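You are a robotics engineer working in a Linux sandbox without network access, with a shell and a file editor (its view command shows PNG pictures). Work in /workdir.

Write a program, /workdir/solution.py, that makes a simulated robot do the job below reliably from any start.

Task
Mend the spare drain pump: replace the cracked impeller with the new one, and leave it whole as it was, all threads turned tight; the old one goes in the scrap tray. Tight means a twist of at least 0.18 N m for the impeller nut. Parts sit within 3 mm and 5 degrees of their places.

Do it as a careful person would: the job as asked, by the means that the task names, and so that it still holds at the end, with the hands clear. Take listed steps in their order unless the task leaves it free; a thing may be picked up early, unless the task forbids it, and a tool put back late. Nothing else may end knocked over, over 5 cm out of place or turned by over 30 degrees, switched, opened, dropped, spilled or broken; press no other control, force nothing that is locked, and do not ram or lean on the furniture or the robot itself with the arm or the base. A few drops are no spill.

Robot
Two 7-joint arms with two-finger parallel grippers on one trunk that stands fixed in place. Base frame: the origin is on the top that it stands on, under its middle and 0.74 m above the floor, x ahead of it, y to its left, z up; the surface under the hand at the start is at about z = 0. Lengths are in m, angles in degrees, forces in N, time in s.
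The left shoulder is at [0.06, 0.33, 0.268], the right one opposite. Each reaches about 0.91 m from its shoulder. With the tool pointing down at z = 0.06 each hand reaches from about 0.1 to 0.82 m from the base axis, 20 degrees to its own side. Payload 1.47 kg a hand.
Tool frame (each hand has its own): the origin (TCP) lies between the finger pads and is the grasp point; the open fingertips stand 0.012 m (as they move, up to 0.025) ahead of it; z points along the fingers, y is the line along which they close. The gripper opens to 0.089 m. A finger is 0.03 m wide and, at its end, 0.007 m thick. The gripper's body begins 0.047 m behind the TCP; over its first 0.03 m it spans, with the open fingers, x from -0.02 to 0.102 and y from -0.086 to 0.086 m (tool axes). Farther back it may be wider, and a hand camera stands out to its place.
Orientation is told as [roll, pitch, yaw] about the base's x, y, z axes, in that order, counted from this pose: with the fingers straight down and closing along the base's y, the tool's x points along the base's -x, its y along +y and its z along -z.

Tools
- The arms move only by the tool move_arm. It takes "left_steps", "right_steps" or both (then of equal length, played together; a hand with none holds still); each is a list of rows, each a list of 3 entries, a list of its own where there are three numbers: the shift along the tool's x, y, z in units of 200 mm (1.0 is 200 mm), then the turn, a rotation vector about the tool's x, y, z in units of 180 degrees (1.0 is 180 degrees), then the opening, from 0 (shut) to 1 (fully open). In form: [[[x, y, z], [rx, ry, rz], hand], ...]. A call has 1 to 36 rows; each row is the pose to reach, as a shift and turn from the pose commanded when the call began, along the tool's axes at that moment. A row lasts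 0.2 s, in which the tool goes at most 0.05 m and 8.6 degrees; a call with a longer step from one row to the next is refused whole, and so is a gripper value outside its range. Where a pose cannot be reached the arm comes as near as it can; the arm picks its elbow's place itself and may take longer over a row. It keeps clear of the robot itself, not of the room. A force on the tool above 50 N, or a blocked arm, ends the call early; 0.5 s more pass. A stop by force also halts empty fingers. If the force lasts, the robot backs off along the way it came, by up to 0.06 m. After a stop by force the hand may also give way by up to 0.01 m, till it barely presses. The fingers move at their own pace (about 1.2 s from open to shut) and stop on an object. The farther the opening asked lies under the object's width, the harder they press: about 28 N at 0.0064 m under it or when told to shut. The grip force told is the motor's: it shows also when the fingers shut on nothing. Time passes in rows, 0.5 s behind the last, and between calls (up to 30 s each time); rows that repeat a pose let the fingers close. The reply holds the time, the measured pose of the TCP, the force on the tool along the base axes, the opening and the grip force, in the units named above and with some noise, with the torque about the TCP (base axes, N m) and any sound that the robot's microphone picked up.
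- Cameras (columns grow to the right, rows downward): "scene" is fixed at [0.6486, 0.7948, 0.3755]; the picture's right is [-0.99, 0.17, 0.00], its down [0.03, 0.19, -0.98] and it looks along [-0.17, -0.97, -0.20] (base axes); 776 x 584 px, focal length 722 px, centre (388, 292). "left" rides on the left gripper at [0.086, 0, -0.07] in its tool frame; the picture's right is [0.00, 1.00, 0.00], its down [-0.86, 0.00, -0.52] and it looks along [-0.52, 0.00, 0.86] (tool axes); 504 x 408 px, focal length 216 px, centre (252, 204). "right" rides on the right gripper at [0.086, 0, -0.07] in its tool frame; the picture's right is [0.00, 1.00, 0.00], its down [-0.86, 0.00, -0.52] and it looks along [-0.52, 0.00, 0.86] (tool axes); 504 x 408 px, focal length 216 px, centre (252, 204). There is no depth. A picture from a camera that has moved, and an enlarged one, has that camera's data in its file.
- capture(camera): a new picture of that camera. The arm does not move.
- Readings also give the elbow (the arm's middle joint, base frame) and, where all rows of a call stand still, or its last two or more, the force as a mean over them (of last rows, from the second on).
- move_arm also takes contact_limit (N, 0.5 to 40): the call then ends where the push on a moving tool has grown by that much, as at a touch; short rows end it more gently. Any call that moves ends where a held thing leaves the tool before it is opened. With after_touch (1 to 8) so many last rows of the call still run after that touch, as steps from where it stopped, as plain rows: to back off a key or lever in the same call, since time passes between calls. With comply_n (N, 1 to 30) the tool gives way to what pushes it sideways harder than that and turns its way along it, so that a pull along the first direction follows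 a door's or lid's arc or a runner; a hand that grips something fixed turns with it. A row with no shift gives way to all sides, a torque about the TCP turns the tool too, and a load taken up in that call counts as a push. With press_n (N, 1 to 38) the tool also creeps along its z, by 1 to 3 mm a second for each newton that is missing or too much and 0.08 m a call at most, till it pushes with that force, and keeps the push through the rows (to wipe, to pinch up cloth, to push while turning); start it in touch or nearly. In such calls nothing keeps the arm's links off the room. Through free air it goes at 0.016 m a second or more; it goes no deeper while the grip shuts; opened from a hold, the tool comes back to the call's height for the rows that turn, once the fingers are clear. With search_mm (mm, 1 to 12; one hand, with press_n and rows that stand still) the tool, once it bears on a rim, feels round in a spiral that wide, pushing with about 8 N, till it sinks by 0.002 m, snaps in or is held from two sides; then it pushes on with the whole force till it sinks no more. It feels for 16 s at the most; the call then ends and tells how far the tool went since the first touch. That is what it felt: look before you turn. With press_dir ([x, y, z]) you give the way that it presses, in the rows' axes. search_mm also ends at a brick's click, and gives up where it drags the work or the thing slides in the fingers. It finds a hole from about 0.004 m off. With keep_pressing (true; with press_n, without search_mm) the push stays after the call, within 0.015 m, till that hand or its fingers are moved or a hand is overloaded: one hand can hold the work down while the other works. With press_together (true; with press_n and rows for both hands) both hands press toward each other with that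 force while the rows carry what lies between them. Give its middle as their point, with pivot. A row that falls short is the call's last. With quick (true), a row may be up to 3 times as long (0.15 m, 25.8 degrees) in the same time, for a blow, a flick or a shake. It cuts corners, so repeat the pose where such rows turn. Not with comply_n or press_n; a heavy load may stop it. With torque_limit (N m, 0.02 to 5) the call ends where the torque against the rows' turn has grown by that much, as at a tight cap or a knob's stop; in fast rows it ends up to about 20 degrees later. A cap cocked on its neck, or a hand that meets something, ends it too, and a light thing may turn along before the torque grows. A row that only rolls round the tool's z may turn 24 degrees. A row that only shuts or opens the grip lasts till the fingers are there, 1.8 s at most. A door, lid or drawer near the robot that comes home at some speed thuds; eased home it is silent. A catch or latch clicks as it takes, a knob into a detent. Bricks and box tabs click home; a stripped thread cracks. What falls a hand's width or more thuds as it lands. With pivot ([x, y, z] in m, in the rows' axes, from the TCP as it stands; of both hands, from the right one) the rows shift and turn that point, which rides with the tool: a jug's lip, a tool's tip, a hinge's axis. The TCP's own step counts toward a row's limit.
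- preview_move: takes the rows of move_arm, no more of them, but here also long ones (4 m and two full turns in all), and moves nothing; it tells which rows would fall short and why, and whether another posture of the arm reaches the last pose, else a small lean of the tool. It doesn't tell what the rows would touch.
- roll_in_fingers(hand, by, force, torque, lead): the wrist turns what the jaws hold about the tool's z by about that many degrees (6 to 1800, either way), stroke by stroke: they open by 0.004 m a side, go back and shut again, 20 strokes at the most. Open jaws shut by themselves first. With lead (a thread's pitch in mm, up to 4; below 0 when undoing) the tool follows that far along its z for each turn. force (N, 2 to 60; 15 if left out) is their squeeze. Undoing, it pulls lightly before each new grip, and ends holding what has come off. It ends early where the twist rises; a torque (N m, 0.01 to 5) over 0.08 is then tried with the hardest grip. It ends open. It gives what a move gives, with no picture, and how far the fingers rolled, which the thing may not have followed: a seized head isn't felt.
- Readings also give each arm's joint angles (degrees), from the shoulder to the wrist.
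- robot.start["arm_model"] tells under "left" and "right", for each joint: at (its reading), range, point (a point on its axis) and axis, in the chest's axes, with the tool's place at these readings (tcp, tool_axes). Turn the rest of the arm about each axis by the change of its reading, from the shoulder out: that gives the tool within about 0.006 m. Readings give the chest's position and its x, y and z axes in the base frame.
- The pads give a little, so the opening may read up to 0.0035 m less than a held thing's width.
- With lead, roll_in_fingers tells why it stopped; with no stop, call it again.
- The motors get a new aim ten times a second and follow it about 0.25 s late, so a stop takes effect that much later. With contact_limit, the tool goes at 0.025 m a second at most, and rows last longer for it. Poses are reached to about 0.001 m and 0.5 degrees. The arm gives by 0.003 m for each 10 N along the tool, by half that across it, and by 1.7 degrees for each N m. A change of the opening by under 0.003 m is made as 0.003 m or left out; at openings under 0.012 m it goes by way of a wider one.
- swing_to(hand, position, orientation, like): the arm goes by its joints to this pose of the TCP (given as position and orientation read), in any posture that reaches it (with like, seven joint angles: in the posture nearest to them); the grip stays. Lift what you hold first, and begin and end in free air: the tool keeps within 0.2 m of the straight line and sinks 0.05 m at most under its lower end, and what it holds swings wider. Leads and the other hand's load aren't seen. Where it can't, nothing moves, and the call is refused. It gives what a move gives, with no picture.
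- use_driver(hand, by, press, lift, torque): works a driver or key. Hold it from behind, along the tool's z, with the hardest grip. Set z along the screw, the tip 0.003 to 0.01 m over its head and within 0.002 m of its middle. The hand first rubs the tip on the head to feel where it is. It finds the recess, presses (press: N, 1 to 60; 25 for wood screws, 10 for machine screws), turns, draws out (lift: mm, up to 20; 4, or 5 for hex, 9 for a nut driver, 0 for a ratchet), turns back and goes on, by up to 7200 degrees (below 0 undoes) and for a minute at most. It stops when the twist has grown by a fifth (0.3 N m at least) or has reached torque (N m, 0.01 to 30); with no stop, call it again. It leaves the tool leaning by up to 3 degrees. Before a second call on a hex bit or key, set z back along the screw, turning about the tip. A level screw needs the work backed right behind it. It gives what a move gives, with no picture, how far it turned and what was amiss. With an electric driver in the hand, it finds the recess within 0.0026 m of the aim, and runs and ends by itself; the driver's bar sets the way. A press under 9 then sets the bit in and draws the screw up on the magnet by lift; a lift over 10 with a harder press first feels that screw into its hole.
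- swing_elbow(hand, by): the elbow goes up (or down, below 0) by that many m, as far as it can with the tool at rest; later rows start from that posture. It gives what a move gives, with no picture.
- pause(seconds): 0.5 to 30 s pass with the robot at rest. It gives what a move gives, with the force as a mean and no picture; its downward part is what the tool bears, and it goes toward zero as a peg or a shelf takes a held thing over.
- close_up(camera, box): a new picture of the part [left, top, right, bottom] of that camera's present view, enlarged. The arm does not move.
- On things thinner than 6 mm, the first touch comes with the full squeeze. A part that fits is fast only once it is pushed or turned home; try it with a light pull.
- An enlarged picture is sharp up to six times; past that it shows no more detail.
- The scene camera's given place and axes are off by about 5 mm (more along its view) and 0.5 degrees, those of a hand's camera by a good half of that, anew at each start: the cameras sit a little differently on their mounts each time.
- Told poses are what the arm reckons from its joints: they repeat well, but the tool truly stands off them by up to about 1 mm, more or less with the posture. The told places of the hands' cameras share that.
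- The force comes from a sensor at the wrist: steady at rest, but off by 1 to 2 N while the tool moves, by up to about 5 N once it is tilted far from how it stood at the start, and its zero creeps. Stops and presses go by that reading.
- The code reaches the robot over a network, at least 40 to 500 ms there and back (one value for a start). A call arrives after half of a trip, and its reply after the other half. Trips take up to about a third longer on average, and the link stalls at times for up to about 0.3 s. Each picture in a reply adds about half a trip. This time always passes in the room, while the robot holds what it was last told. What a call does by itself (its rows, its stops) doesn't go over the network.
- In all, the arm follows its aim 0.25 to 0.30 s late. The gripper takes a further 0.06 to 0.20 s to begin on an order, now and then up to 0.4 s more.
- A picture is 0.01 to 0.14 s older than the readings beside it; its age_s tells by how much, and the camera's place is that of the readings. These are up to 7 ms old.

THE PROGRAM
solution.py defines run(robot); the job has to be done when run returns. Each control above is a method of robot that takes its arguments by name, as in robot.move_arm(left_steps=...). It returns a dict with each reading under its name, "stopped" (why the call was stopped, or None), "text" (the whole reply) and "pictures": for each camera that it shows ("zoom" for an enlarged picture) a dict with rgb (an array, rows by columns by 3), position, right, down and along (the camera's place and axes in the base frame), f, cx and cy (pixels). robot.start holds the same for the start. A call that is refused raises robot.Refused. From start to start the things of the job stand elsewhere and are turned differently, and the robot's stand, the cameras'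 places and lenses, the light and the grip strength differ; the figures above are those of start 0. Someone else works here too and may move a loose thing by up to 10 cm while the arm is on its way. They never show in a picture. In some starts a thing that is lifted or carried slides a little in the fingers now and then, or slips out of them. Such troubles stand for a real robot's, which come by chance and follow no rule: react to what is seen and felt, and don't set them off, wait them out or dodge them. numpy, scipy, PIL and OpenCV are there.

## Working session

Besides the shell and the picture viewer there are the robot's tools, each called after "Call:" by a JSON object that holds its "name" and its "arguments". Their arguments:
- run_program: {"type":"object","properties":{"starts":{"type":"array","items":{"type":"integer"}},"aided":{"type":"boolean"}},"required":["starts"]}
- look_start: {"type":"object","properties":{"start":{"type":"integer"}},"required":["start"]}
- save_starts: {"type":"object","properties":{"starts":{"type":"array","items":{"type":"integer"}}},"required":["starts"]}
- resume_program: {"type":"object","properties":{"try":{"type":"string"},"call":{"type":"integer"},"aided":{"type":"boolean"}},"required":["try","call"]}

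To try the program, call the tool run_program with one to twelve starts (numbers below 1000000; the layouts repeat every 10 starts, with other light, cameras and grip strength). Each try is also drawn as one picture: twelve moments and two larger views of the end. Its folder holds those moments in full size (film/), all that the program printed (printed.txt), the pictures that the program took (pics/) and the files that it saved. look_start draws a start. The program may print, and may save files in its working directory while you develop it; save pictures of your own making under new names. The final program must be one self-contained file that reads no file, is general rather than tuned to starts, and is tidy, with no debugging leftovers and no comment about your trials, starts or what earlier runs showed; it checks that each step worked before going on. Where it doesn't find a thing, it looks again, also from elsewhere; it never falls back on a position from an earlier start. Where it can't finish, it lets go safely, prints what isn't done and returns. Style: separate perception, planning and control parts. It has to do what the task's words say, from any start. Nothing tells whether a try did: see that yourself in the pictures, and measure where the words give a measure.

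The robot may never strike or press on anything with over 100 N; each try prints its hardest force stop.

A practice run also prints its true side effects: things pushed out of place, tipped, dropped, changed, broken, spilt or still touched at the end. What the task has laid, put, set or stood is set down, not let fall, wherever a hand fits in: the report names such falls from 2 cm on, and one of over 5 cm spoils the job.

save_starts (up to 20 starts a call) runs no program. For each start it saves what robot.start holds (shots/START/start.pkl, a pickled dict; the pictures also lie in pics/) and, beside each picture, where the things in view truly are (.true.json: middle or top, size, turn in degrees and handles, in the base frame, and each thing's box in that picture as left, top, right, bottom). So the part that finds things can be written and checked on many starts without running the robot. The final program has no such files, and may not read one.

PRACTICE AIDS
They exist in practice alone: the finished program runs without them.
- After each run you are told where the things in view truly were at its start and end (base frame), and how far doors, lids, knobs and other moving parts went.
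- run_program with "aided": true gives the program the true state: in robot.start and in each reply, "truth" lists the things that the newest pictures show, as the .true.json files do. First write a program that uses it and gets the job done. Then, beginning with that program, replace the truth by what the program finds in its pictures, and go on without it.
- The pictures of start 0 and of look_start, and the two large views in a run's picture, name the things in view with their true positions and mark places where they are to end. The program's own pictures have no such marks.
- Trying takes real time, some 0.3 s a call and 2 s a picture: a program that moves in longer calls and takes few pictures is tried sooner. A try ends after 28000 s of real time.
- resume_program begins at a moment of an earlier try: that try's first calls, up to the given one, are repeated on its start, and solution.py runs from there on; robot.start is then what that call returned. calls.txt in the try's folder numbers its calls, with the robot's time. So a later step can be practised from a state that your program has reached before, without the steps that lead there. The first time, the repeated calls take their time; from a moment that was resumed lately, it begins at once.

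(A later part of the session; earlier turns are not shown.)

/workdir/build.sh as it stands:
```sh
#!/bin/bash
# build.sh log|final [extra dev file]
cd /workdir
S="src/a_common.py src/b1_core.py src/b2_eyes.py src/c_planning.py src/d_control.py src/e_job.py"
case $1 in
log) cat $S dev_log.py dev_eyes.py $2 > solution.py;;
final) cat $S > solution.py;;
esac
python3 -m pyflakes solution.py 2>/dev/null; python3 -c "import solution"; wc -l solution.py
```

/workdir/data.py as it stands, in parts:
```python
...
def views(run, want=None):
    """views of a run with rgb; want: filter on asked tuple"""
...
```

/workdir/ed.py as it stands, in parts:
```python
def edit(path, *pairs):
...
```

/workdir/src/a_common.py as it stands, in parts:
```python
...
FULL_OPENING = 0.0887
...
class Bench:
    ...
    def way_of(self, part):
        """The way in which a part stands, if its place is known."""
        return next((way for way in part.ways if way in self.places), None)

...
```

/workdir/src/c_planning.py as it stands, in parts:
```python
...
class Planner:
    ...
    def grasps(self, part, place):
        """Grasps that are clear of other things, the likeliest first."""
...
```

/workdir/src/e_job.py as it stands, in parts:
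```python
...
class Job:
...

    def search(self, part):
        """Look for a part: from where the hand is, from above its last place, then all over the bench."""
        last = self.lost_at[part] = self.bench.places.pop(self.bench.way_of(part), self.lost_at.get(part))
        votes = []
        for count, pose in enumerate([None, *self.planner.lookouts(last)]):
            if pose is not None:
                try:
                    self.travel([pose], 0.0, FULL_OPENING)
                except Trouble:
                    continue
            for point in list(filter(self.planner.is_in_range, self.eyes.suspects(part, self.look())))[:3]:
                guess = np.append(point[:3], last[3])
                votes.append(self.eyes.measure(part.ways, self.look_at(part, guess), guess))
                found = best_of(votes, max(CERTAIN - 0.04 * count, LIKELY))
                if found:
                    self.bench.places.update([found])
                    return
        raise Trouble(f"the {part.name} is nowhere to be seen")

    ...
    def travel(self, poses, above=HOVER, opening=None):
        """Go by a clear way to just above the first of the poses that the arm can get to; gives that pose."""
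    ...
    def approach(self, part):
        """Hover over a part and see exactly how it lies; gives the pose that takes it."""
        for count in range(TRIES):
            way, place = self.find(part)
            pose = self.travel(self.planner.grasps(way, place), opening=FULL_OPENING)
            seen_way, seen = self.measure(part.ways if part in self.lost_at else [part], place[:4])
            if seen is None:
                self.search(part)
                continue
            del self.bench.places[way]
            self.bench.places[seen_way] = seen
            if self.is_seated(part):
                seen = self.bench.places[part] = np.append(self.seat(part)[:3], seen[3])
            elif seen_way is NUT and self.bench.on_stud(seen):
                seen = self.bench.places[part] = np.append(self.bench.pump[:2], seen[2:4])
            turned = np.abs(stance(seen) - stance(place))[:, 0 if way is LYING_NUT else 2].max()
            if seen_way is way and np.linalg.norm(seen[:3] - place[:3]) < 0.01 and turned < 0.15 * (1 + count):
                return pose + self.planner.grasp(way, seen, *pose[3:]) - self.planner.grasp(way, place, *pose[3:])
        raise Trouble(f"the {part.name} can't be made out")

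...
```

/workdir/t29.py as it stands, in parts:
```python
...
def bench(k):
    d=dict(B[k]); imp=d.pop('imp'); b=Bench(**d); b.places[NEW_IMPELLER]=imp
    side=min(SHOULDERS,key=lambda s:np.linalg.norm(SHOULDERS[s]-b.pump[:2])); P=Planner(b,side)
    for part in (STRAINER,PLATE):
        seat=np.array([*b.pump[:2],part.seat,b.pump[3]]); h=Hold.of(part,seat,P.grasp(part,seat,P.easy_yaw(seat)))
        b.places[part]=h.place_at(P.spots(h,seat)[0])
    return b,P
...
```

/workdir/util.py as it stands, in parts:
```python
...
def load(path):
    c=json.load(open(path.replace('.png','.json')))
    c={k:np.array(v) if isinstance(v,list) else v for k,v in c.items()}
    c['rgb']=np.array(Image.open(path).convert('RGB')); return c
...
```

```bash
cd /workdir && cat dev_drop.py | head -40; cat lg.py; cat ed.py
```

```text
# ---- practice only: let each part go on its way, and photograph where it lands
def _drop(job, part):
    rng = job.rng
    job.take(part)
    hold, arm = job.hold, job.arm
    goal = (job.planner.tray_spots(hold) if part is OLD_IMPELLER else job.seating_poses(part, 0.042) if part is NEW_IMPELLER else job.planner.spots(hold))[0]
    way = next(job.planner.routes(arm.pose, backed(goal, HOVER), arm.width, hold))
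    fast = rng.random() < 0.5
    steps = arm.steps(way, step=FAST if fast else 0.02)
    d = np.array([np.linalg.norm(p[:2] - job.bench.pump[:2]) for p, _ in steps])
    want = rng.uniform(0.0, 0.17)
    k = int(np.argmin(np.abs(d - want)))
    steps = [(p, o if i <= k else part.width + 0.03) for i, (p, o) in enumerate(steps) if i <= k + 5 and p[2] >= min(steps[k][0][2], steps[i - 1][0][2] if i <= k else 9) - 0.02 or i <= k]
    for lot in arm.calls(steps):
        arm.take_in(job.robot.move_arm(**{f"{arm.side}_steps": arm.rows(lot)}), lot, False)
    job.hold = None
    arm.go(FULL_OPENING, moved(arm.pose, z=0.04))
    t = None
    for pose in [None, *job.planner.lookouts(steps[k][0])[:3], *job.planner.lookouts(None)[3::3]]:
        if pose is not None:
            if t is not None and pose[2] > 0.35: break
            try: job.travel([pose], 0.0, FULL_OPENING)
            except Trouble: continue
        v = job.look(); v.rec['asked'].append(('locate', part.name, None))
        v.rec['bench'] = _pickle.dumps({k: v for k, v in vars(job.bench).items() if k not in ('room', 'places')})
        now = next((t for t in v.rec['truth'] if t['name'] == NAMES[part]), None)
        if now:
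            t = now; p = np.array([*t['centre'][:2], t['centre'][2] - part.height / 2, 0])
            if np.linalg.norm(p[:3] - v.position) < 0.6: job.look_at(part, p).rec['asked'].append(('far', part.name, p))
    print('!!', part.name[:8], 'fast' if fast else 'slow', f'd {d[k]:.2f} z {steps[k][0][2]:.2f} ->', t and (t['centre'], t['tilt']))
    if t and t['centre'][2] > -0.1:
        job.bench.places[part] = p
        poses = [np.array([*p[:2], t['foot_top_z'][1] + h, job.planner.easy_yaw(p) + o, 0]) for h in (0.07, 0.13, 0.2) for o in (0, 70, -70, 140, -140)]
        poses = [q for q in poses if job.planner.gaps([q], hand_spheres(FULL_OPENING), job.planner.solids())[0] > 0.012]
        for q in poses[:2]:
            try: job.travel([q], 0.0, FULL_OPENING)
            except Trouble: continue
            job.look_at(part, p).rec['asked'].append(('near', part.name, p))
        if job.bench.in_pump(p):
import sys,re
# lg.py run first last [width] : compact log between call numbers
d,a,b=sys.argv[1],int(sys.argv[2]),int(sys.argv[3]); w=int(sys.argv[4]) if len(sys.argv)>4 else 170
n=0
for l in open(f'/workdir/runs/{d}/log.txt'):
    m=re.match(r'\s*(\d+) ',l)
    if m: n=int(m.group(1))
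    if a<=n<=b:
        l=l.rstrip()
        if 'raise_elbow' in l and len(sys.argv)<6: continue
        if len(sys.argv)<6: l=re.sub(r' q [-0-9 ]* ez [0-9.]*','',l)
        l=re.sub(r'stopped in row (\d+) \(\w+ hand\): (the force on the tool changed|the torque|the held|it sank|.{40}).*?(  heard.*| the \w+ tool went.*)?$',lambda m:f'STOP{m.group(1)} '+{'the force on the tool changed':'touch','the torque':'torque','the held':'LEFT'}.get(m.group(2),m.group(2))+(m.group(3) or ''),l)
        l=re.sub(r'<\S+','',l,count=1).replace('hand would fall short','short').replace('the arm would meet','meets').replace('no clear posture reaches the last pose from here','none')
        print(l[:w])
def edit(path, *pairs):
    s=open(path).read()
    for p in pairs:
        if len(p)==2:
            assert p[0] in s, p[0][:70]
            s=s.replace(p[0],p[1],1)
        else:
            i=s.index(p[0]); j=s.index(p[1],i) if p[1] else len(s); s=s[:i]+p[2]+s[j:]
    open(path,'w').write(s)
```

```bash
cd /workdir && cat > t41.py <<'E'
import pickle,glob,numpy as np,os
for d in sorted(glob.glob('runs/0[123]*')):
    f=d+'/views.pkl'
    if not os.path.exists(f) or os.path.getsize(f)<3000: continue
    try: V=pickle.load(open(f,'rb'))
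    except Exception as e: continue
    last={};out=[]
    for v in V:
        for t in v.get('truth') or []:
            n=t['name']
            if n in('drain pump leaflet','scrap tray') or n not in ('pump strainer','inlet plate','impeller nut','cracked impeller','new impeller') and False:
                c=np.array(t['centre'])
                if n in last and np.linalg.norm(c-last[n])>0.008: out.append((v.get('n'),n,(c-last[n]).round(3).tolist()))
                last[n]=c
    if out: print(d,out)
E
python3 t41.py; grep -l "suspects" runs/02[3-5]*/log.txt | wc -l; for f in runs/02[3-5]*/log.txt runs/03[12]*/log.txt; do awk -v f=$f '/^===/{s=$2} /suspects/{ if(s!="scrap_impeller" && prev ~ /measure/ && prev2 !~ /suspects|measure/) print f, s, substr(prev,1,110)} {prev2=prev; prev=$0}' $f; done | head -30
```

```text
runs/017_start0 [(11, 'drain pump leaflet', [0.013, 0.003, 0.0])]
runs/022_start11 [(44, 'drain pump leaflet', [0.01, -0.007, 0.0])]
runs/027_start58 [(41, 'drain pump leaflet', [0.015, -0.005, 0.0])]
runs/027_start59 [(249, 'scrap tray', [-0.002, -0.012, 0.0])]
runs/028_start61 [(275, 'drain pump leaflet', [0.009, -0.005, 0.0])]
runs/033_start50 [(147, 'scrap tray', [-0.012, -0.001, 0.0])]
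12
runs/024_start35/log.txt fit_impeller       measure new impeller None [np.float64(0.21)] true [ 0.074 -0.167  0.    61.     0.   ]
runs/025_start45/log.txt fit_strainer       measure strainer None [np.float64(0.14)] true None
runs/031_start56/log.txt fit_nut       measure impeller nut [  0.3503   0.0002   0.     258.2922] 0.0 true None
runs/031_start56/log.txt fit_nut       measure impeller nut [  0.3502   0.0002   0.     258.2915] 0.0 true None
runs/031_start56/log.txt fit_nut       measure impeller nut [  0.3501   0.0004   0.     258.291 ] 0.0 true None
runs/031_start56/log.txt fit_nut       measure impeller nut [  0.3504   0.0003   0.     258.291 ] 0.0 true None
runs/031_start56/log.txt fit_nut       measure impeller nut [  0.3502   0.0002   0.     258.2919] 0.0 true None
runs/031_start56/log.txt fit_nut       measure impeller nut [  0.3503   0.0003   0.     258.2923] 0.0 true None
runs/031_start56/log.txt fit_nut       measure impeller nut [  0.3501   0.0004   0.     258.2919] 0.0 true None
runs/031_start56/log.txt fit_nut       measure impeller nut [  0.3503   0.0004   0.     258.2929] 0.0 true None
runs/031_start56/log.txt fit_nut       measure impeller nut [  0.3503   0.0006   0.     258.2929] 0.0 true None
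runs/031_start56/log.txt fit_nut       measure impeller nut [  0.3502   0.0003   0.     258.2959] 0.0 true None
runs/031_start56/log.txt fit_nut       measure impeller nut [  0.3502   0.0002   0.     258.2979] 0.0 true None
runs/031_start56/log.txt fit_nut       measure impeller nut [  0.3502   0.0003   0.     258.2977] 0.0 true None
runs/031_start56/log.txt fit_nut       measure impeller nut [  0.3503   0.0004   0.     258.2978] 0.0 true None
runs/031_start56/log.txt fit_nut       measure impeller nut [  0.3502   0.0004   0.     258.2978] 0.0 true None
runs/031_start56/log.txt fit_nut       measure impeller nut [  0.3501   0.0002   0.     258.2993] 0.0 true None
runs/031_start56/log.txt fit_nut       measure impeller nut [  0.3504   0.0004   0.     258.3001] 0.0 true None
runs/031_start56/log.txt fit_nut       measure impeller nut [  0.3502   0.0002   0.     258.301 ] 0.0 true None
runs/031_start56/log.txt fit_nut       measure impeller nut [  0.3506   0.0002   0.     258.3028] 0.0 true None
runs/031_start56/log.txt fit_nut       measure impeller nut [  0.3503   0.0003   0.     258.3019] 0.0 true None
runs/031_start56/log.txt fit_nut       measure impeller nut [  0.3501   0.0002   0.     258.3023] 0.0 true None
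runs/031_start56/log.txt fit_nut       measure impeller nut [  0.3503   0.0005   0.     258.3033] 0.0 true None
runs/031_start56/log.txt fit_nut       measure impeller nut [  0.3503   0.0004   0.     258.303 ] 0.0 true None
runs/031_start56/log.txt fit_nut       measure impeller nut [  0.3503   0.0004   0.     258.3029] 0.0 true None
runs/031_start56/log.txt fit_nut       measure impeller nut [  0.3504   0.0001   0.     258.3044] 0.0 true None
runs/031_start56/log.txt fit_nut       measure impeller nut [  0.3504   0.0002   0.     258.3041] 0.0 true None
runs/031_start56/log.txt fit_nut       measure impeller nut [  0.3504   0.0004   0.     258.3042] 0.0 true None
runs/031_start56/log.txt fit_nut       measure impeller nut [  0.3501   0.0004   0.     258.3043] 0.0 true None
runs/031_start56/log.txt fit_nut       measure impeller nut [  0.3503   0.0004   0.     258.303 ] 0.0 true None
```

```bash
cd /workdir && python3 - <<'E'
from ed import edit
edit('src/e_job.py',
('''    def search(self, part):
        """Look for a part: from where the hand is, from above its last place, then all over the bench."""
        last = self.lost_at[part] = self.bench.places.pop(self.bench.way_of(part), self.lost_at.get(part))
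        votes = []
''','''    def forget(self, part):
        """Take a part's place as unknown; gives where it was last thought to be."""
        self.lost_at[part] = self.bench.places.pop(self.bench.way_of(part), self.lost_at.get(part))
        return self.lost_at[part]

    def search(self, part):
        """Look for a part: from where the hand is, from above its last place, then all over the bench."""
        last, votes = self.forget(part), []
'''),
('''            pose = self.travel(self.planner.grasps(way, place), opening=FULL_OPENING)
            seen_way''','''            try:
                pose = self.travel(self.planner.grasps(way, place), opening=FULL_OPENING)
            except Trouble:
                self.forget(part)
                raise
            seen_way'''))
E
rm -rf keep/src_v2b; cp -r src keep/src_v2b; ./build.sh log
```

```text
1953 solution.py
```

Call:
{"name": "run_program", "arguments": {"starts": [71,72,73,74,75,76,77,78,79,80]}}

```text
start 71: the program ran to its end; ended at 466 s after 245 calls; force stops 0; side effects: none; picture: runs/034_start71/film.png
truly, at the start (base frame, m): new impeller middle [0.05, -0.121, 0.012], turned -70.0 degrees; pump strainer middle [0.13, 0.08, 0.168], turned -90.0 degrees; scrap tray inside top [0.23, -0.119, 0.004], turned -82.0 degrees; drain pump leaflet middle [0.452, -0.12, 0.133], turned -97.0 degrees
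truly, at the end (base frame, m): new impeller middle [0.13, 0.08, 0.137], turned -90.0 degrees; inlet plate middle [0.126, 0.079, 0.155], turned -89.0 degrees; pump strainer middle [0.13, 0.08, 0.168], turned -93.0 degrees; cracked impeller middle [0.23, -0.118, 0.016], turned -54.0 degrees; scrap tray inside top [0.23, -0.119, 0.004], turned -82.0 degrees
withdraw 245 The pump is mended.

start 72: the program ran to its end; ended at 498 s after 241 calls; force stops 0; side effects: none; picture: runs/034_start72/film.png
truly, at the start (base frame, m): new impeller middle [0.001, -0.127, 0.012], turned -135.0 degrees; pump strainer middle [0.13, 0.08, 0.168], turned -90.0 degrees; scrap tray inside top [0.175, -0.158, 0.004], turned -114.0 degrees; drain pump leaflet middle [0.452, -0.016, 0.133], turned -86.0 degrees; scrap tray middle [0.175, -0.158, 0.014], turned -114.0 degrees
truly, at the end (base frame, m): new impeller middle [0.13, 0.08, 0.137], turned 89.0 degrees; impeller nut middle [0.13, 0.08, 0.157], turned 34.0 degrees; pump strainer middle [0.13, 0.08, 0.168], turned -92.0 degrees; cracked impeller middle [0.175, -0.158, 0.016], turned -62.0 degrees; scrap tray inside top [0.175, -0.158, 0.004], turned -114.0 degrees
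withdraw 241 The pump is mended.

start 73: the program ran to its end; ended at 437 s after 255 calls; force stops 0; side effects: none; picture: runs/034_start73/film.png
truly, at the start (base frame, m): new impeller middle [0.046, -0.228, 0.012], turned 91.0 degrees; pump strainer middle [0.13, 0.08, 0.168], turned -90.0 degrees; scrap tray inside top [0.201, -0.1, 0.004], turned -89.0 degrees; drain pump leaflet middle [0.438, -0.05, 0.133], turned -101.0 degrees; scrap tray middle [0.201, -0.1, 0.014], turned -89.0 degrees
truly, at the end (base frame, m): new impeller middle [0.13, 0.081, 0.137], turned -90.0 degrees; inlet plate middle [0.125, 0.08, 0.155], turned -90.0 degrees; impeller nut middle [0.13, 0.08, 0.157], turned -5.0 degrees; pump strainer middle [0.13, 0.08, 0.168], turned -92.0 degrees; cracked impeller middle [0.201, -0.099, 0.016], turned -57.0 degrees; scrap tray inside top [0.201, -0.1, 0.004], turned -89.0 degrees; scrap tray middle [0.201, -0.1, 0.014], turned -89.0 degrees
withdraw 255 The pump is mended.

start 74: the program ran to its end; ended at 440 s after 230 calls; force stops 0; side effects: none; picture: runs/034_start74/film.png
truly, at the start (base frame, m): new impeller middle [0.003, -0.203, 0.012], turned 77.0 degrees; inlet plate middle [0.126, 0.03, 0.155], turned -90.0 degrees; pump strainer middle [0.13, 0.03, 0.168], turned -90.0 degrees; scrap tray inside top [0.205, -0.215, 0.004], turned -105.0 degrees; drain pump leaflet middle [0.433, -0.209, 0.133], turned -85.0 degrees
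truly, at the end (base frame, m): new impeller middle [0.13, 0.03, 0.137], turned -90.0 degrees; inlet plate middle [0.125, 0.03, 0.155], turned -89.0 degrees; pump strainer middle [0.13, 0.03, 0.168], turned -91.0 degrees; cracked impeller middle [0.205, -0.215, 0.016], turned -83.0 degrees; scrap tray inside top [0.205, -0.215, 0.004], turned -105.0 degrees
withdraw 230 The pump is mended.

start 75: the program ran to its end; ended at 1467 s after 950 calls; force stops 0; side effects: none; picture: runs/034_start75/film.png
truly, at the start (base frame, m): new impeller middle [0.0, -0.17, 0.012], turned 152.0 degrees; inlet plate middle [0.126, 0.08, 0.155], turned -90.0 degrees; pump strainer middle [0.13, 0.08, 0.168], turned -90.0 degrees; scrap tray inside top [0.192, -0.151, 0.004], turned -102.0 degrees; drain pump leaflet middle [0.424, -0.006, 0.133], turned -83.0 degrees
truly, at the end (base frame, m): new impeller middle [0.06, -0.089, 0.012], turned 149.0 degrees; inlet plate middle [0.514, 0.329, 0.013], turned 84.0 degrees; pump strainer middle [0.33, 0.315, 0.024], turned -150.0 degrees; cracked impeller middle [0.191, -0.15, 0.016], turned -56.0 degrees; scrap tray inside top [0.192, -0.151, 0.004], turned -102.0 degrees; scrap tray middle [0.192, -0.151, 0.014], turned -102.0 degrees
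strainer_off 42 Trouble: the strainer slipped from the fingers.
fit_impeller 338 Trouble: the new impeller won't sit square in the fingers.
fit_impeller 572 Trouble: the new impeller slipped from the fingers.
fit_impeller 649 Trouble: the new impeller won't sit square in the fingers.
withdraw 950 Not done: fit the new impeller; tighten the nut; put back the inlet plate; put back the strainer.

start 76: the program ran to its end; ended at 531 s after 256 calls; force stops 0; side effects: none; picture: runs/034_start76/film.png
truly, at the start (base frame, m): new impeller middle [0.012, -0.179, 0.012], turned 174.0 degrees; inlet plate middle [0.126, 0.08, 0.155], turned -90.0 degrees; pump strainer middle [0.13, 0.08, 0.168], turned -90.0 degrees; scrap tray inside top [0.178, -0.15, 0.004], turned -123.0 degrees; drain pump leaflet middle [0.436, -0.176, 0.133], turned -99.0 degrees; scrap tray middle [0.178, -0.15, 0.014], turned -123.0 degrees
truly, at the end (base frame, m): inlet plate middle [0.125, 0.081, 0.155], turned -90.0 degrees; pump strainer middle [0.13, 0.08, 0.168], turned -95.0 degrees; cracked impeller middle [0.177, -0.148, 0.016], turned -61.0 degrees
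nut_off 108 Trouble: the impeller nut slipped from the fingers.
fit_strainer 233 Trouble: the strainer slipped from the fingers.
withdraw 256 The pump is mended.

start 77: the program ran to its end; ended at 525 s after 267 calls; force stops 0; side effects: none; picture: runs/034_start77/film.png
truly, at the start (base frame, m): new impeller middle [0.071, -0.195, 0.012], turned -12.0 degrees; inlet plate middle [0.126, 0.08, 0.155], turned -90.0 degrees; pump strainer middle [0.13, 0.08, 0.168], turned -90.0 degrees; scrap tray inside top [0.205, -0.183, 0.004], turned -87.0 degrees; drain pump leaflet middle [0.438, -0.146, 0.133], turned -80.0 degrees
truly, at the end (base frame, m): new impeller middle [0.13, 0.08, 0.137], turned 89.0 degrees; inlet plate middle [0.126, 0.08, 0.155], turned -89.0 degrees; pump strainer middle [0.13, 0.08, 0.168], turned -88.0 degrees; cracked impeller middle [0.206, -0.183, 0.016], turned -59.0 degrees; scrap tray inside top [0.205, -0.183, 0.004], turned -87.0 degrees
fit_strainer 245 Trouble: the strainer does not go in.
withdraw 267 The pump is mended.

start 78: the program ran to its end; ended at 506 s after 234 calls; force stops 0; side effects: none; picture: runs/034_start78/film.png
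truly, at the start (base frame, m): new impeller middle [0.08, -0.2, 0.012], turned -50.0 degrees; pump strainer middle [0.13, 0.03, 0.168], turned -90.0 degrees; scrap tray inside top [0.257, -0.187, 0.004], turned -121.0 degrees; drain pump leaflet middle [0.476, -0.176, 0.133], turned -93.0 degrees; scrap tray middle [0.257, -0.187, 0.014], turned -121.0 degrees
truly, at the end (base frame, m): new impeller middle [0.13, 0.031, 0.137], turned 90.0 degrees; inlet plate middle [0.126, 0.03, 0.155], turned -89.0 degrees; pump strainer middle [0.13, 0.03, 0.168], turned -88.0 degrees; cracked impeller middle [0.252, -0.184, 0.016], turned -80.0 degrees; scrap tray inside top [0.257, -0.187, 0.004], turned -121.0 degrees
scrap_impeller 116 Trouble: the cracked impeller slipped from the fingers.
withdraw 234 The pump is mended.

start 79: the program ran to its end; ended at 467 s after 247 calls; force stops 0; side effects: none; picture: runs/034_start79/film.png
truly, at the start (base frame, m): new impeller middle [0.002, -0.141, 0.012], turned 121.0 degrees; pump strainer middle [0.13, 0.08, 0.168], turned -90.0 degrees; scrap tray inside top [0.16, -0.189, 0.004], turned -98.0 degrees; drain pump leaflet middle [0.409, -0.081, 0.133], turned -98.0 degrees
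truly, at the end (base frame, m): new impeller middle [0.13, 0.08, 0.137], turned -91.0 degrees; pump strainer middle [0.13, 0.08, 0.168], turned -92.0 degrees; cracked impeller middle [0.159, -0.189, 0.016], turned 26.0 degrees; scrap tray inside top [0.16, -0.189, 0.004], turned -98.0 degrees; drain pump leaflet middle [0.409, -0.081, 0.133], turned -98.0 degrees
withdraw 247 The pump is mended.

start 80: the program ran to its end; ended at 412 s after 219 calls; force stops 0; side effects: none; picture: runs/034_start80/film.png
truly, at the start (base frame, m): new impeller middle [0.531, 0.046, 0.012], turned -113.0 degrees; inlet plate middle [0.424, -0.13, 0.155], turned 90.0 degrees; pump strainer middle [0.42, -0.13, 0.168], turned 90.0 degrees; scrap tray inside top [0.374, 0.104, 0.004], turned 99.0 degrees; drain pump leaflet middle [0.177, 0.009, 0.133], turned 90.0 degrees; scrap tray middle [0.374, 0.104, 0.014], turned 99.0 degrees
truly, at the end (base frame, m): new impeller middle [0.42, -0.13, 0.137], turned -90.0 degrees; inlet plate middle [0.424, -0.13, 0.155], turned 91.0 degrees; pump strainer middle [0.42, -0.13, 0.168], turned 91.0 degrees; cracked impeller middle [0.374, 0.103, 0.016], turned 115.0 degrees; scrap tray inside top [0.374, 0.104, 0.004], turned 99.0 degrees; drain pump leaflet middle [0.177, 0.009, 0.133], turned 90.0 degrees; small green t-shirt middle [0.374, 0.634, 0.002], its own corners (two of the hem, then the upper outer ends) [[0.624, 0.497, 0.002], [0.583, 0.828, 0.002], [0.229, 0.871, 0.003], [0.291, 0.37, 0.003]], the middle of its top edge [0.173, 0.61, 0.002], 100% lying open
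withdraw 219 The pump is mended.
```

```bash
cd /workdir; grep -n "=== fit_impeller" runs/034_start75/log.txt; python3 lg.py 034_start75 143 235 180 | cut -c1-180 | grep -v " lift \| grip 3\| grip 1" | head -100
```

```text
218:=== fit_impeller call 258 t 607.0
143 290.8 l grip 6 contact=5 p 0.2914 -0.0147 0.0572 o 0.0 23.2 -169.3 F -0.7 -0.5 -1.4 Tz 0.02 w 0.0273 g 0.0 |
148 299.9 l travel 22 p 0.4288 0.1522 0.4392 o 0.3 0.0 -80.0 F -0.5 -0.3 -1.6 Tz 0.0 w 0.0065 g 28.0 |
149 303.4 r swing 0 p 0.3816 0.017 0.4223 o -90.1 0.1 -170.1 F 1.2 0.6 -0.1 Tz 0.21 w 0.0889 g 0.1 |
150 304.8 r nudge 1 p 0.3817 0.0169 0.4223 o -90.1 0.1 -170.1 F 0.9 0.3 0.2 Tz 0.17 w 0.0567 g 0.1 |
151 307.7 r nudge 6 contact=4 p 0.3724 0.0663 0.4222 o -90.1 0.2 -170.1 F 0.9 0.3 -0.2 Tz 0.17 w 0.0567 g 0.2 |
152 310.9 r nudge 9 comply_=4 p 0.3723 0.0664 0.4221 o -90.1 0.2 -170.1 F 0.8 0.2 0.0 Tz 0.15 w 0.0307 g 28.2 |
153 312.8 l turn_over 4 p 0.4285 0.1527 0.5494 o -0.1 0.0 -80.1 F -0.7 -0.3 -0.6 Tz -0.02 w 0.0268 g 0.1 |
154 316.7 r nudge 16 p 0.3728 0.0666 0.4223 o 89.8 0.0 10.1 F 0.9 0.6 0.2 Tz 0.17 w 0.0307 g 28.2 |
155 318.9 l take_back 3 p 0.3601 0.1397 0.5246 o -0.2 0.1 -80.1 F -0.6 -0.1 -0.5 Tz -0.01 w 0.0889 g 0.0 |
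      measure strainer [  0.3544   0.1394   0.406  280.0025  -0.8024  -0.2342] 0.76 true None
158 323.0 l grip 7 contact=5 p 0.3546 0.1394 0.4645 o -0.2 0.0 -80.1 F -0.5 -0.5 -0.6 Tz -0.01 w 0.0619 g 0.1 |
160 325.9 r nudge 1 p 0.3729 0.0666 0.4222 o 89.9 0.2 10.1 F 0.9 0.6 -0.3 Tz 0.17 w 0.0567 g 0.0 |
161 328.3 r nudge 9 p 0.3849 -0.0028 0.4227 o 90.0 0.2 10.1 F 0.8 0.6 -0.2 Tz 0.17 w 0.0567 g 0.0 |
162 334.1 r swing 0 p 0.4198 -0.55 0.4203 o 0.0 -0.1 -65.0 F 0.2 0.3 0.2 Tz -0.01 w 0.0567 g 0.1 |
164 338.1 l travel 16 p 0.3284 0.3144 0.1184 o 0.0 0.6 -123.0 F -0.2 -0.3 -0.9 Tz -0.01 w 0.0393 g 27.6 |
      hold [-0.0007  0.      0.0594] -0.0 0.8 change [-0.0002 -0.0001  0.0011] -0.0 [np.float64(0.74)] true None
166 339.3 l set_down 1 p 0.33 0.3146 0.0772 o 0.1 1.1 -122.9 F -0.4 -0.1 -0.4 Tz -0.01 w 0.0393 g 27.8 |
167 341.3 l lower 8 contact=4 p 0.3297 0.3154 0.0597 o 0.0 1.1 -122.9 F -0.3 -0.6 -0.4 Tz -0.03 w 0.0393 g 28.1 | STOP7 touch
168 343.0 l release 3 p 0.3289 0.3139 0.1198 o 0.1 1.1 -122.9 F -0.1 -0.2 -0.5 Tz -0.02 w 0.0619 g 0.0 |
=== sight_plate call 168 t 343.0
170 347.1 l travel 13 p 0.1296 0.081 0.2838 o 0.0 0.1 -119.6 F -0.4 -0.2 -0.5 Tz -0.01 w 0.0889 g 0.0 |
174 350.5 l travel 7 p 0.1301 0.0802 0.244 o -0.1 -0.1 150.5 F -0.4 -0.2 -0.4 Tz -0.01 w 0.0889 g 0.0 |
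177 352.3 l travel 5 p 0.1308 0.0799 0.2851 o 0.2 0.4 60.5 F -0.3 -0.4 -0.3 Tz -0.01 w 0.0889 g 0.0 |
181 355.8 l travel 7 p 0.1307 0.0801 0.2446 o 0.0 0.0 -29.1 F -0.1 -0.3 -0.6 Tz -0.01 w 0.0889 g 0.1 |
      sight [  0.1302   0.0798   0.     180.2027] [-0.0038 -0.001  -0.0011 -0.0018  0.0071  0.0031] true None
=== plate_off call 183 t 357.0
185 361.6 l travel 17 p 0.1299 0.0802 0.2339 o 0.0 0.2 65.8 F -0.4 -0.4 -0.4 Tz -0.01 w 0.0889 g 0.1 |
      measure inlet plate [  0.1304   0.0799   0.142  177.8372] 0.84 true None
188 365.4 l grip 6 contact=5 p 0.1307 0.0797 0.1743 o 0.1 0.2 65.7 F -0.4 -0.3 -0.4 Tz -0.01 w 0.066 g 0.1 |
      hold [ 0.0001 -0.      0.0314] 113.7 0.0 change [ 0.0001 -0.     -0.0007] 1.5 [np.float64(0.77)] true None
194 378.0 l travel 33 p 0.5098 0.33 0.0918 o 0.2 0.1 -120.0 F -0.4 -0.3 -0.9 Tz -0.02 w 0.0437 g 26.8 |
      hold [0.0003 0.     0.0315] 113.4 0.0 change [0.0001 0.     0.0001] -0.3 [np.float64(0.71)] true None
196 379.0 l set_down 1 p 0.5099 0.33 0.0497 o 0.1 0.1 -120.0 F -0.7 -0.3 -0.8 Tz -0.01 w 0.0437 g 27.4 |
197 381.0 l lower 8 contact=4 p 0.5099 0.3293 0.0322 o 0.2 0.1 -120.0 F -0.1 -0.4 -0.4 Tz 0.0 w 0.0437 g 27.3 | STOP7 touch
198 382.7 l release 3 p 0.51 0.3296 0.0925 o 0.1 0.1 -120.1 F -0.5 -0.3 -0.2 Tz -0.01 w 0.066 g 0.2 |
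=== nut_off call 198 t 382.7
200 390.9 l travel 34 p 0.1323 0.0789 0.2385 o 0.3 11.9 65.7 F -0.9 0.2 0.0 Tz 0.02 w 0.0889 g 0.1 |
      measure impeller nut [  0.1305   0.08     0.149  180.2084] 0.89 true None
203 394.9 l grip 6 contact=5 p 0.1271 0.073 0.1798 o -0.2 11.9 65.4 F -0.8 -0.1 -0.4 Tz 0.01 w 0.0484 g 0.1 |
205 401.6 l is_nut_held_down 23 p 0.1316 0.0813 0.18 o -0.7 13.1 -134.3 F 8.7 20.4 3.7 Tz -0.05 w 0.0252 g 28.1 |
206 402.8 l undo_nut 5 contact=5 p 0.1315 0.0813 0.18 o -0.6 13.2 -134.2 F -0.3 -0.1 -0.6 Tz 0.01 w 0.0252 g 27.7 | STOP3 touch
207 411.8 l regrip 35 p 0.1313 0.0793 0.18 o 1.1 12.1 -14.0 F -2.6 -6.5 -0.2 Tz -0.02 w 0.0252 g 28.4 |
208 419.1 l is_nut_held_down 33 p 0.129 0.0787 0.1812 o -0.7 12.7 -134.7 F -5.6 -8.1 -4.5 Tz -0.02 w 0.0252 g 28.1 |
209 428.3 l regrip 35 p 0.1308 0.0795 0.1809 o 1.1 12.0 -14.0 F -2.3 -5.9 0.2 Tz -0.02 w 0.0252 g 27.8 |
210 435.6 l is_nut_held_down 33 p 0.1294 0.079 0.1817 o -0.8 12.4 -134.8 F -5.6 -6.8 -3.3 Tz -0.02 w 0.0252 g 27.2 |
211 445.5 l regrip 35 p 0.1308 0.0792 0.1816 o 0.9 11.9 -14.1 F -1.9 -6.0 0.1 Tz -0.02 w 0.0252 g 27.7 |
212 452.7 l is_nut_held_down 33 p 0.1293 0.0787 0.1826 o -0.8 12.5 -134.6 F -5.6 -7.2 -3.5 Tz -0.02 w 0.0252 g 28.0 |
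213 462.2 l regrip 35 p 0.1312 0.0794 0.1816 o 0.9 12.0 -13.9 F -2.4 -6.6 0.0 Tz -0.02 w 0.0252 g 27.8 |
214 469.4 l is_nut_held_down 33 p 0.1293 0.079 0.1829 o -0.8 12.7 -134.4 F -5.8 -7.9 -6.1 Tz -0.03 w 0.0252 g 28.2 |
215 478.9 l regrip 35 p 0.1313 0.0794 0.1831 o 1.1 11.8 -14.0 F -2.1 -5.1 0.1 Tz -0.02 w 0.0252 g 27.6 |
216 486.2 l is_nut_held_down 33 p 0.1292 0.0789 0.1841 o -0.6 12.6 -134.6 F -5.3 -7.9 -4.3 Tz -0.02 w 0.0252 g 28.2 |
217 495.4 l regrip 35 p 0.1313 0.0793 0.1837 o 1.1 12.0 -14.1 F -1.9 -4.8 0.0 Tz -0.02 w 0.0252 g 28.0 |
218 502.7 l is_nut_held_down 33 p 0.1291 0.0787 0.1846 o -0.8 12.5 -134.8 F -7.2 -9.0 -4.6 Tz -0.03 w 0.0252 g 27.3 |
219 512.2 l regrip 35 p 0.1311 0.0794 0.1843 o 0.9 11.8 -14.0 F -2.0 -6.1 0.4 Tz -0.01 w 0.0252 g 27.8 |
220 519.4 l is_nut_held_down 33 p 0.129 0.0786 0.1853 o -0.7 12.7 -134.6 F -5.2 -7.4 -3.9 Tz -0.03 w 0.0252 g 27.6 |
221 528.5 l regrip 35 p 0.1312 0.0793 0.1848 o 0.9 12.0 -14.0 F -1.9 -6.5 0.3 Tz -0.01 w 0.0252 g 28.0 |
222 535.7 l is_nut_held_down 33 p 0.1291 0.0787 0.1857 o -0.8 12.6 -134.6 F -6.9 -9.5 -4.9 Tz -0.03 w 0.0252 g 27.6 |
223 545.2 l regrip 35 p 0.1313 0.0792 0.1851 o 0.9 11.9 -14.0 F -1.7 -7.0 0.2 Tz -0.01 w 0.0252 g 28.4 |
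224 552.5 l is_nut_held_down 33 p 0.1306 0.0799 0.1892 o -0.2 12.9 -134.3 F -2.9 -4.0 2.2 Tz 0.0 w 0.0252 g 28.4 |
225 553.9 l undo_nut 5 contact=5 p 0.131 0.0801 0.1898 o -0.5 13.1 -134.3 F -1.1 -1.6 -0.4 Tz 0.01 w 0.0252 g 27.3 | STOP4 touch
226 562.9 l regrip 35 p 0.131 0.08 0.1862 o 1.0 11.8 -13.9 F -1.8 -3.6 0.3 Tz -0.02 w 0.0252 g 28.2 |
227 570.1 l is_nut_held_down 33 p 0.1294 0.0789 0.189 o -0.6 12.7 -134.2 F -6.6 -5.3 0.2 Tz 0.01 w 0.0252 g 28.0 |
228 571.8 l undo_nut 5 contact=5 p 0.1313 0.0817 0.1941 o -0.7 13.2 -134.4 F -0.3 -0.5 -0.8 Tz 0.0 w 0.0252 g 27.7 |
      hold [-0.0044  0.      0.0307] 114.8 12.0 change [0.0094 0.     0.0026] -0.0 [np.float64(0.87)] true None
233 579.8 l travel 19 p 0.2779 0.0136 0.0896 o 0.0 12.0 124.3 F -0.9 0.0 -0.7 Tz 0.02 w 0.0252 g 28.4 |
      hold [-0.0043 -0.      0.031 ] 114.8 12.0 change [ 0.0001 -0.      0.0003] -0.0 [np.float64(0.92)] true None
235 580.8 l set_down 1 p 0.2852 0.0034 0.0491 o -0.5 11.8 124.3 F -1.0 0.2 -0.4 Tz 0.01 w 0.0252 g 28.0 |
```

```bash
cd /workdir && for d in runs/034_* runs/033_* runs/032_*; do echo $d $(grep -m1 "is_nut_held_down<undo" $d/log.txt | cut -c1-130); done; python3 lg.py 034_start75 258 345 180 | cut -c1-180 | grep -v " lift \| grip 3\| grip 1" | head -70
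```

```text
runs/034_start71 82 117.9 l is_nut_held_down<undo_nut<pick 7 p 0.1302 0.0805 0.1772 o 0.0 0.1 -134.2 F 4.1 -1.2 -6.9 Tz -0.02 w 0.0253 g 27.9 q 32
runs/034_start72 83 136.4 l is_nut_held_down<undo_nut<pick 7 p 0.1299 0.0802 0.1775 o 0.2 -0.2 -134.5 F 1.1 -2.5 -6.5 Tz 0.03 w 0.0253 g 28.6 q 35
runs/034_start73 84 112.0 l is_nut_held_down<undo_nut<pick 7 p 0.1297 0.0802 0.1773 o 0.2 0.0 -134.7 F 1.2 -3.3 -7.3 Tz -0.03 w 0.0253 g 28.2 q 30
runs/034_start74 81 113.4 l is_nut_held_down<undo_nut<pick 7 p 0.1293 0.0297 0.1775 o 0.1 0.0 -137.0 F -1.3 -3.4 -5.1 Tz -0.02 w 0.0251 g 28.4 q 4
runs/034_start75 205 401.6 l is_nut_held_down<undo_nut<pick 23 p 0.1316 0.0813 0.18 o -0.7 13.1 -134.3 F 8.7 20.4 3.7 Tz -0.05 w 0.0252 g 28.1 q 27
runs/034_start76 83 136.5 l is_nut_held_down<undo_nut<pick 7 p 0.1297 0.0799 0.1775 o 0.2 -0.3 -134.4 F -2.0 -4.2 -7.2 Tz -0.02 w 0.0253 g 27.8 q
runs/034_start77 82 110.3 l is_nut_held_down<undo_nut<pick 7 p 0.1294 0.0797 0.1777 o 0.0 -0.3 -134.3 F -0.8 -4.7 -6.0 Tz -0.01 w 0.0253 g 27.8 q
runs/034_start78 80 133.6 l is_nut_held_down<undo_nut<pick 7 p 0.1301 0.0301 0.1772 o -0.1 -0.1 -136.8 F 2.1 -4.9 -6.3 Tz -0.02 w 0.0252 g 27.6 q
runs/034_start79 83 118.1 l is_nut_held_down<undo_nut<pick 7 p 0.13 0.0799 0.1779 o 0.1 -0.3 -134.2 F 0.7 -2.1 -5.4 Tz 0.01 w 0.0252 g 28.1 q 29 -
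runs/034_start80 77 107.8 r is_nut_held_down<undo_nut<pick 7 p 0.4204 -0.13 0.1781 o -0.1 0.2 -30.9 F 0.3 0.4 -6.2 Tz -0.03 w 0.0252 g 27.9 q 48 -
runs/033_start50 77 117.0 r is_nut_held_down<undo_nut<pick 7 p 0.421 -0.1296 0.178 o 0.1 0.1 -30.5 F 3.7 -0.8 -6.0 Tz -0.02 w 0.0252 g 28.0 q 39 -
runs/033_start51 111 175.2 l is_nut_held_down<undo_nut<pick 7 p 0.1303 0.0799 0.1769 o 0.2 -0.3 -134.2 F 0.7 -1.9 -7.0 Tz -0.02 w 0.0252 g 27.9 q 2
runs/033_start54 95 157.4 l is_nut_held_down<undo_nut<pick 7 p 0.1296 0.0295 0.1773 o -0.2 0.0 -136.5 F -2.4 -2.9 -5.7 Tz -0.03 w 0.0252 g 28.1 q
runs/033_start60 77 130.7 r is_nut_held_down<undo_nut<pick 7 p 0.4213 -0.131 0.1778 o 0.1 -0.2 -30.8 F 5.4 -1.9 -5.7 Tz -0.03 w 0.0252 g 27.9 q 52
runs/032_start56 82 150.3 l is_nut_held_down<undo_nut<pick 7 p 0.1299 0.08 0.1776 o 0.3 -0.1 -134.5 F 4.0 -4.0 -7.1 Tz 0.02 w 0.0251 g 27.7 q 28 -
runs/032_start58 80 106.4 l is_nut_held_down<undo_nut<pick 7 p 0.1301 0.0298 0.1775 o 0.0 0.0 -136.6 F 1.2 -1.6 -5.0 Tz 0.01 w 0.0252 g 27.7 q 38
260 613.9 l travel 17 p 0.0078 -0.1691 0.101 o 0.2 -0.1 43.9 F -0.2 -0.2 -0.3 Tz -0.01 w 0.0884 g 0.1 |
      measure new impeller [  0.0268  -0.1683   0.     -12.5985] 0.14 true None
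      suspects new impeller [-0.0424 -0.2359  0.0026  5.3105] [ 0.2376 -0.0383  0.0026  0.0015] [ 0.2876 -0.0988  0.0026 49.5381] true None
      measure new impeller [-0.0424 -0.2353  0.     62.7471] 0.89 true None
265 626.5 l travel 30 p -0.0485 -0.2251 0.1024 o 0.0 -12.1 -60.3 F -0.6 0.2 -0.2 Tz 0.0 w 0.0884 g 0.0 |
      measure new impeller [-0.0429 -0.2341  0.     62.6485] 0.78 true None
268 631.1 l grip 6 contact=5 p -0.0426 -0.2346 0.0429 o 0.0 -12.1 -60.3 F -0.8 0.2 -0.3 Tz 0.01 w 0.0484 g 0.1 |
      hold [0.0094 0.     0.0412] 121.0 -12.0 change [-0.0003  0.     -0.0008] -1.9 [np.float64(0.66)] true None
274 640.9 l travel 23 p 0.0605 -0.1015 0.1016 o 0.0 -12.0 90.3 F 0.2 -0.6 -0.4 Tz -0.01 w 0.0273 g 27.4 |
      hold [ 0.01   -0.      0.0411] 127.6 -12.0 change [ 0.0006 -0.     -0.0001] 6.6 [np.float64(0.61)] true None
276 642.1 l set_down 1 p 0.0603 -0.0892 0.0611 o 0.0 -11.9 90.2 F 0.5 -0.4 -0.2 Tz 0.01 w 0.0273 g 27.8 |
277 644.1 l lower 8 contact=4 p 0.0601 -0.0888 0.0433 o 0.0 -12.0 89.7 F 0.3 -0.9 0.7 Tz 0.0 w 0.0273 g 27.5 | STOP7 touch
278 645.7 l release 3 p 0.0597 -0.1012 0.1019 o 0.0 -11.9 89.7 F 0.2 -0.7 -0.2 Tz -0.01 w 0.0481 g 0.1 |
280 648.8 l travel 7 p 0.064 -0.1009 0.1018 o -0.1 -12.0 110.1 F 0.1 -0.6 0.3 Tz -0.02 w 0.0889 g 0.1 |
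      measure new impeller [  0.0607  -0.0903   0.     215.9459] 0.77 true None
283 653.6 l grip 6 contact=5 p 0.0598 -0.0896 0.0434 o -0.2 -12.1 110.0 F 0.2 -0.7 0.3 Tz -0.01 w 0.0481 g 0.1 |
      hold [ 0.01   -0.      0.0414] 105.5 -12.0 change [ 0.0003  0.     -0.0006] -0.5 [np.float64(0.65)] true None
289 659.8 l travel 5 p 0.0604 -0.1015 0.101 o 0.4 -12.1 89.9 F 0.2 -0.7 -0.3 Tz -0.01 w 0.0268 g 27.6 |
      hold [ 0.01   -0.      0.0409] 108.4 -12.0 change [-0.      0.     -0.0006] 2.9 [np.float64(0.64)] true None
291 661.0 l set_down 1 p 0.06 -0.0885 0.0601 o 0.0 -11.8 90.1 F 0.3 -0.8 -0.5 Tz -0.01 w 0.0268 g 27.5 |
292 662.9 l lower 7 contact=4 p 0.0594 -0.0886 0.0431 o 0.0 -11.8 90.1 F 0.3 -0.9 0.7 Tz -0.01 w 0.0268 g 27.7 | STOP7 touch
293 664.5 l release 3 p 0.0603 -0.1012 0.1022 o 0.0 -11.7 90.1 F 0.6 -0.6 0.0 Tz 0.0 w 0.0484 g 0.1 |
295 667.3 l travel 6 p 0.0645 -0.1007 0.1015 o -0.1 -12.3 109.7 F 0.3 -0.7 0.1 Tz -0.02 w 0.0884 g 0.0 |
      measure new impeller [  0.0602  -0.0892   0.     195.6896] 0.8 true None
298 672.3 l grip 6 contact=5 p 0.0597 -0.0886 0.0433 o 0.0 -11.8 110.1 F 0.3 -0.7 0.2 Tz -0.01 w 0.0484 g 0.0 |
      hold [ 0.0098 -0.      0.0421] 90.4 -12.0 change [0.0001 0.     0.0001] 4.7 [np.float64(0.67)] true None
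304 678.4 l travel 5 p 0.0599 -0.1017 0.1014 o 0.0 -12.4 89.9 F 0.4 -0.6 -0.4 Tz 0.0 w 0.0244 g 27.7 |
      hold [ 0.0098 -0.      0.0413] 89.4 -12.0 change [-0.      0.     -0.0008] -1.1 [np.float64(0.65)] true None
306 679.6 l set_down 1 p 0.0598 -0.0882 0.0593 o 0.0 -11.9 90.0 F 0.0 -0.4 -1.1 Tz -0.01 w 0.0244 g 28.0 |
307 681.6 l lower 8 contact=4 p 0.0601 -0.0895 0.0434 o 0.0 -11.9 90.0 F 0.5 -0.6 0.8 Tz 0.01 w 0.0244 g 27.7 | STOP7 touch
308 683.2 l release 3 p 0.0602 -0.1011 0.102 o 0.0 -11.8 90.0 F 0.3 -0.1 0.5 Tz -0.01 w 0.0484 g 0.0 |
310 686.1 l travel 7 p 0.0646 -0.1014 0.1019 o -0.1 -11.9 110.0 F 0.3 -0.3 0.0 Tz -0.01 w 0.0884 g 0.0 |
      measure new impeller [  0.0604  -0.0898   0.     180.5036] 0.77 true None
313 690.7 l grip 6 contact=5 p 0.0599 -0.0897 0.0432 o -0.1 -11.9 110.0 F 0.2 -0.4 0.1 Tz -0.01 w 0.0484 g 0.0 |
      hold [ 0.0097 -0.      0.0413] 72.9 -12.0 change [-0.0001  0.     -0.0007] 2.4 [np.float64(0.61)] true None
319 697.0 l travel 5 p 0.0601 -0.1019 0.1002 o 0.1 -11.9 90.1 F 0.2 -0.3 -0.8 Tz -0.01 w 0.0273 g 27.7 |
      hold [ 0.0098 -0.      0.041 ] 70.1 -12.0 change [ 0.0001  0.     -0.0003] -2.8 [np.float64(0.68)] true None
321 698.0 l set_down 1 p 0.0603 -0.0884 0.0604 o 0.1 -11.9 90.2 F 0.0 -0.3 -1.0 Tz -0.01 w 0.0273 g 27.0 |
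322 700.0 l lower 8 contact=4 p 0.0598 -0.0893 0.0433 o 0.1 -11.9 90.2 F 0.3 -0.5 0.4 Tz -0.01 w 0.0273 g 28.0 | STOP7 touch
323 701.7 l release 3 p 0.0602 -0.1016 0.1023 o -0.2 -12.0 89.8 F -0.3 -0.5 0.2 Tz -0.03 w 0.0476 g 0.1 |
325 704.6 l travel 7 p 0.0642 -0.1015 0.1019 o -0.2 -12.1 110.2 F 0.2 -0.3 0.2 Tz -0.01 w 0.0884 g 0.1 |
      measure new impeller [  0.0601  -0.0897   0.     160.9821] 0.76 true None
328 709.0 l grip 6 contact=5 p 0.0591 -0.089 0.0423 o -0.2 -12.1 110.2 F 0.0 -0.4 0.1 Tz -0.01 w 0.0484 g 0.1 |
      hold [ 0.0099 -0.      0.0402] 49.6 -12.0 change [ 0.0002  0.     -0.0018] -1.4 [np.float64(0.68)] true None
334 714.9 l travel 5 p 0.0596 -0.102 0.1003 o 0.1 -12.1 90.0 F 0.2 -0.6 -0.7 Tz -0.02 w 0.0268 g 28.3 |
      hold [ 0.0099 -0.      0.0406] 52.7 -12.0 change [0.     0.     0.0004] 3.1 [np.float64(0.63)] true None
336 716.1 l set_down 1 p 0.0602 -0.0889 0.0598 o 0.0 -12.1 89.9 F -0.3 -0.3 -0.5 Tz -0.03 w 0.0268 g 27.8 |
337 718.1 l lower 8 contact=4 p 0.0603 -0.0894 0.0427 o 0.0 -12.0 89.9 F 0.3 -0.3 0.4 Tz 0.0 w 0.0268 g 27.8 | STOP7 touch
338 719.9 l release 3 p 0.06 -0.101 0.1015 o 0.0 -11.9 89.9 F 0.1 -0.3 0.1 Tz -0.02 w 0.0484 g 0.1 |
Trouble: the new impeller won't sit square in the fingers.
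340 722.8 l travel 6 p 0.0642 -0.1011 0.1019 o -0.1 -12.0 109.9 F 0.4 -0.6 0.2 Tz -0.02 w 0.0884 g 0.0 |
      measure new impeller [  0.0607  -0.09     0.     140.5415] 0.79 true None
343 727.2 l grip 6 contact=5 p 0.0605 -0.089 0.0428 o -0.1 -12.1 109.7 F 0.3 -0.8 0.1 Tz -0.01 w 0.0484 g 0.2 |
```

```bash
cd /workdir && grep -E "bench|sight " runs/034_start75/log.txt | cut -c1-200; cat t32.py | head -50
```

```text
      bench True [  0.1301   0.0752   0.     180.2094] [  0.1925  -0.15     0.     167.5   ] [  0.424   0.      0.    186.   ] [ 0.0082 -0.1694 -0.     49.795 ]
      sight [  0.1302   0.08     0.     180.2094] [-0.0042 -0.0006 -0.0013 -0.0029  0.0055  0.0022] true None
      sight [  0.1302   0.0798   0.     180.2027] [-0.0038 -0.001  -0.0011 -0.0018  0.0071  0.0031] true None
from t29 import *
import sys
ims=[]
for k in [(0,2,5),(1,4,7)][int(sys.argv[1])]:
    b,P=bench(k); im=np.zeros((460,600,3),np.uint8); px=lambda p:(int(300-(p[1]-b.pump[1])*800),int(250-(p[0]-b.pump[0])*800))
    for x,y,r in b.room: cv2.circle(im,px((x,y)),6,(40,40,40) if r>0 else (0,0,0),-1)
    for p,q in b.places.items(): cv2.circle(im,px(q),int(p.radius*800),(255,255,255),1)
    cv2.circle(im,px(b.pump),56,(0,150,255),2); S=P.solids(); n=f=0
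    for x in np.arange(-.21,.28,.03):
      for y in np.arange(-.3,.31,.03):
        p=np.array([b.pump[0]+x,b.pump[1]+y,0,0.]); p[2]=b.level_under(NUT,p)
        if p[0]<-0.08 or p[0]>0.6 or p[1]>0.41: continue
        if min((s[:,:3]@(p[:3]+UP*.0135)-s[:,3]).max() for s in S)<0.012: continue
        G=P.grasps(UPTURNED_NUT,p); n+=1; f+=not G
        cv2.circle(im,px(p),6,(0,200,0) if len(G)>3 else (220,220,0) if G else (255,0,0),-1)
    print(k,n,f,flush=True); ims.append(im)
grid(ims,out=f'pics/s{sys.argv[1]}.png',cols=3,scale=0.85)
```

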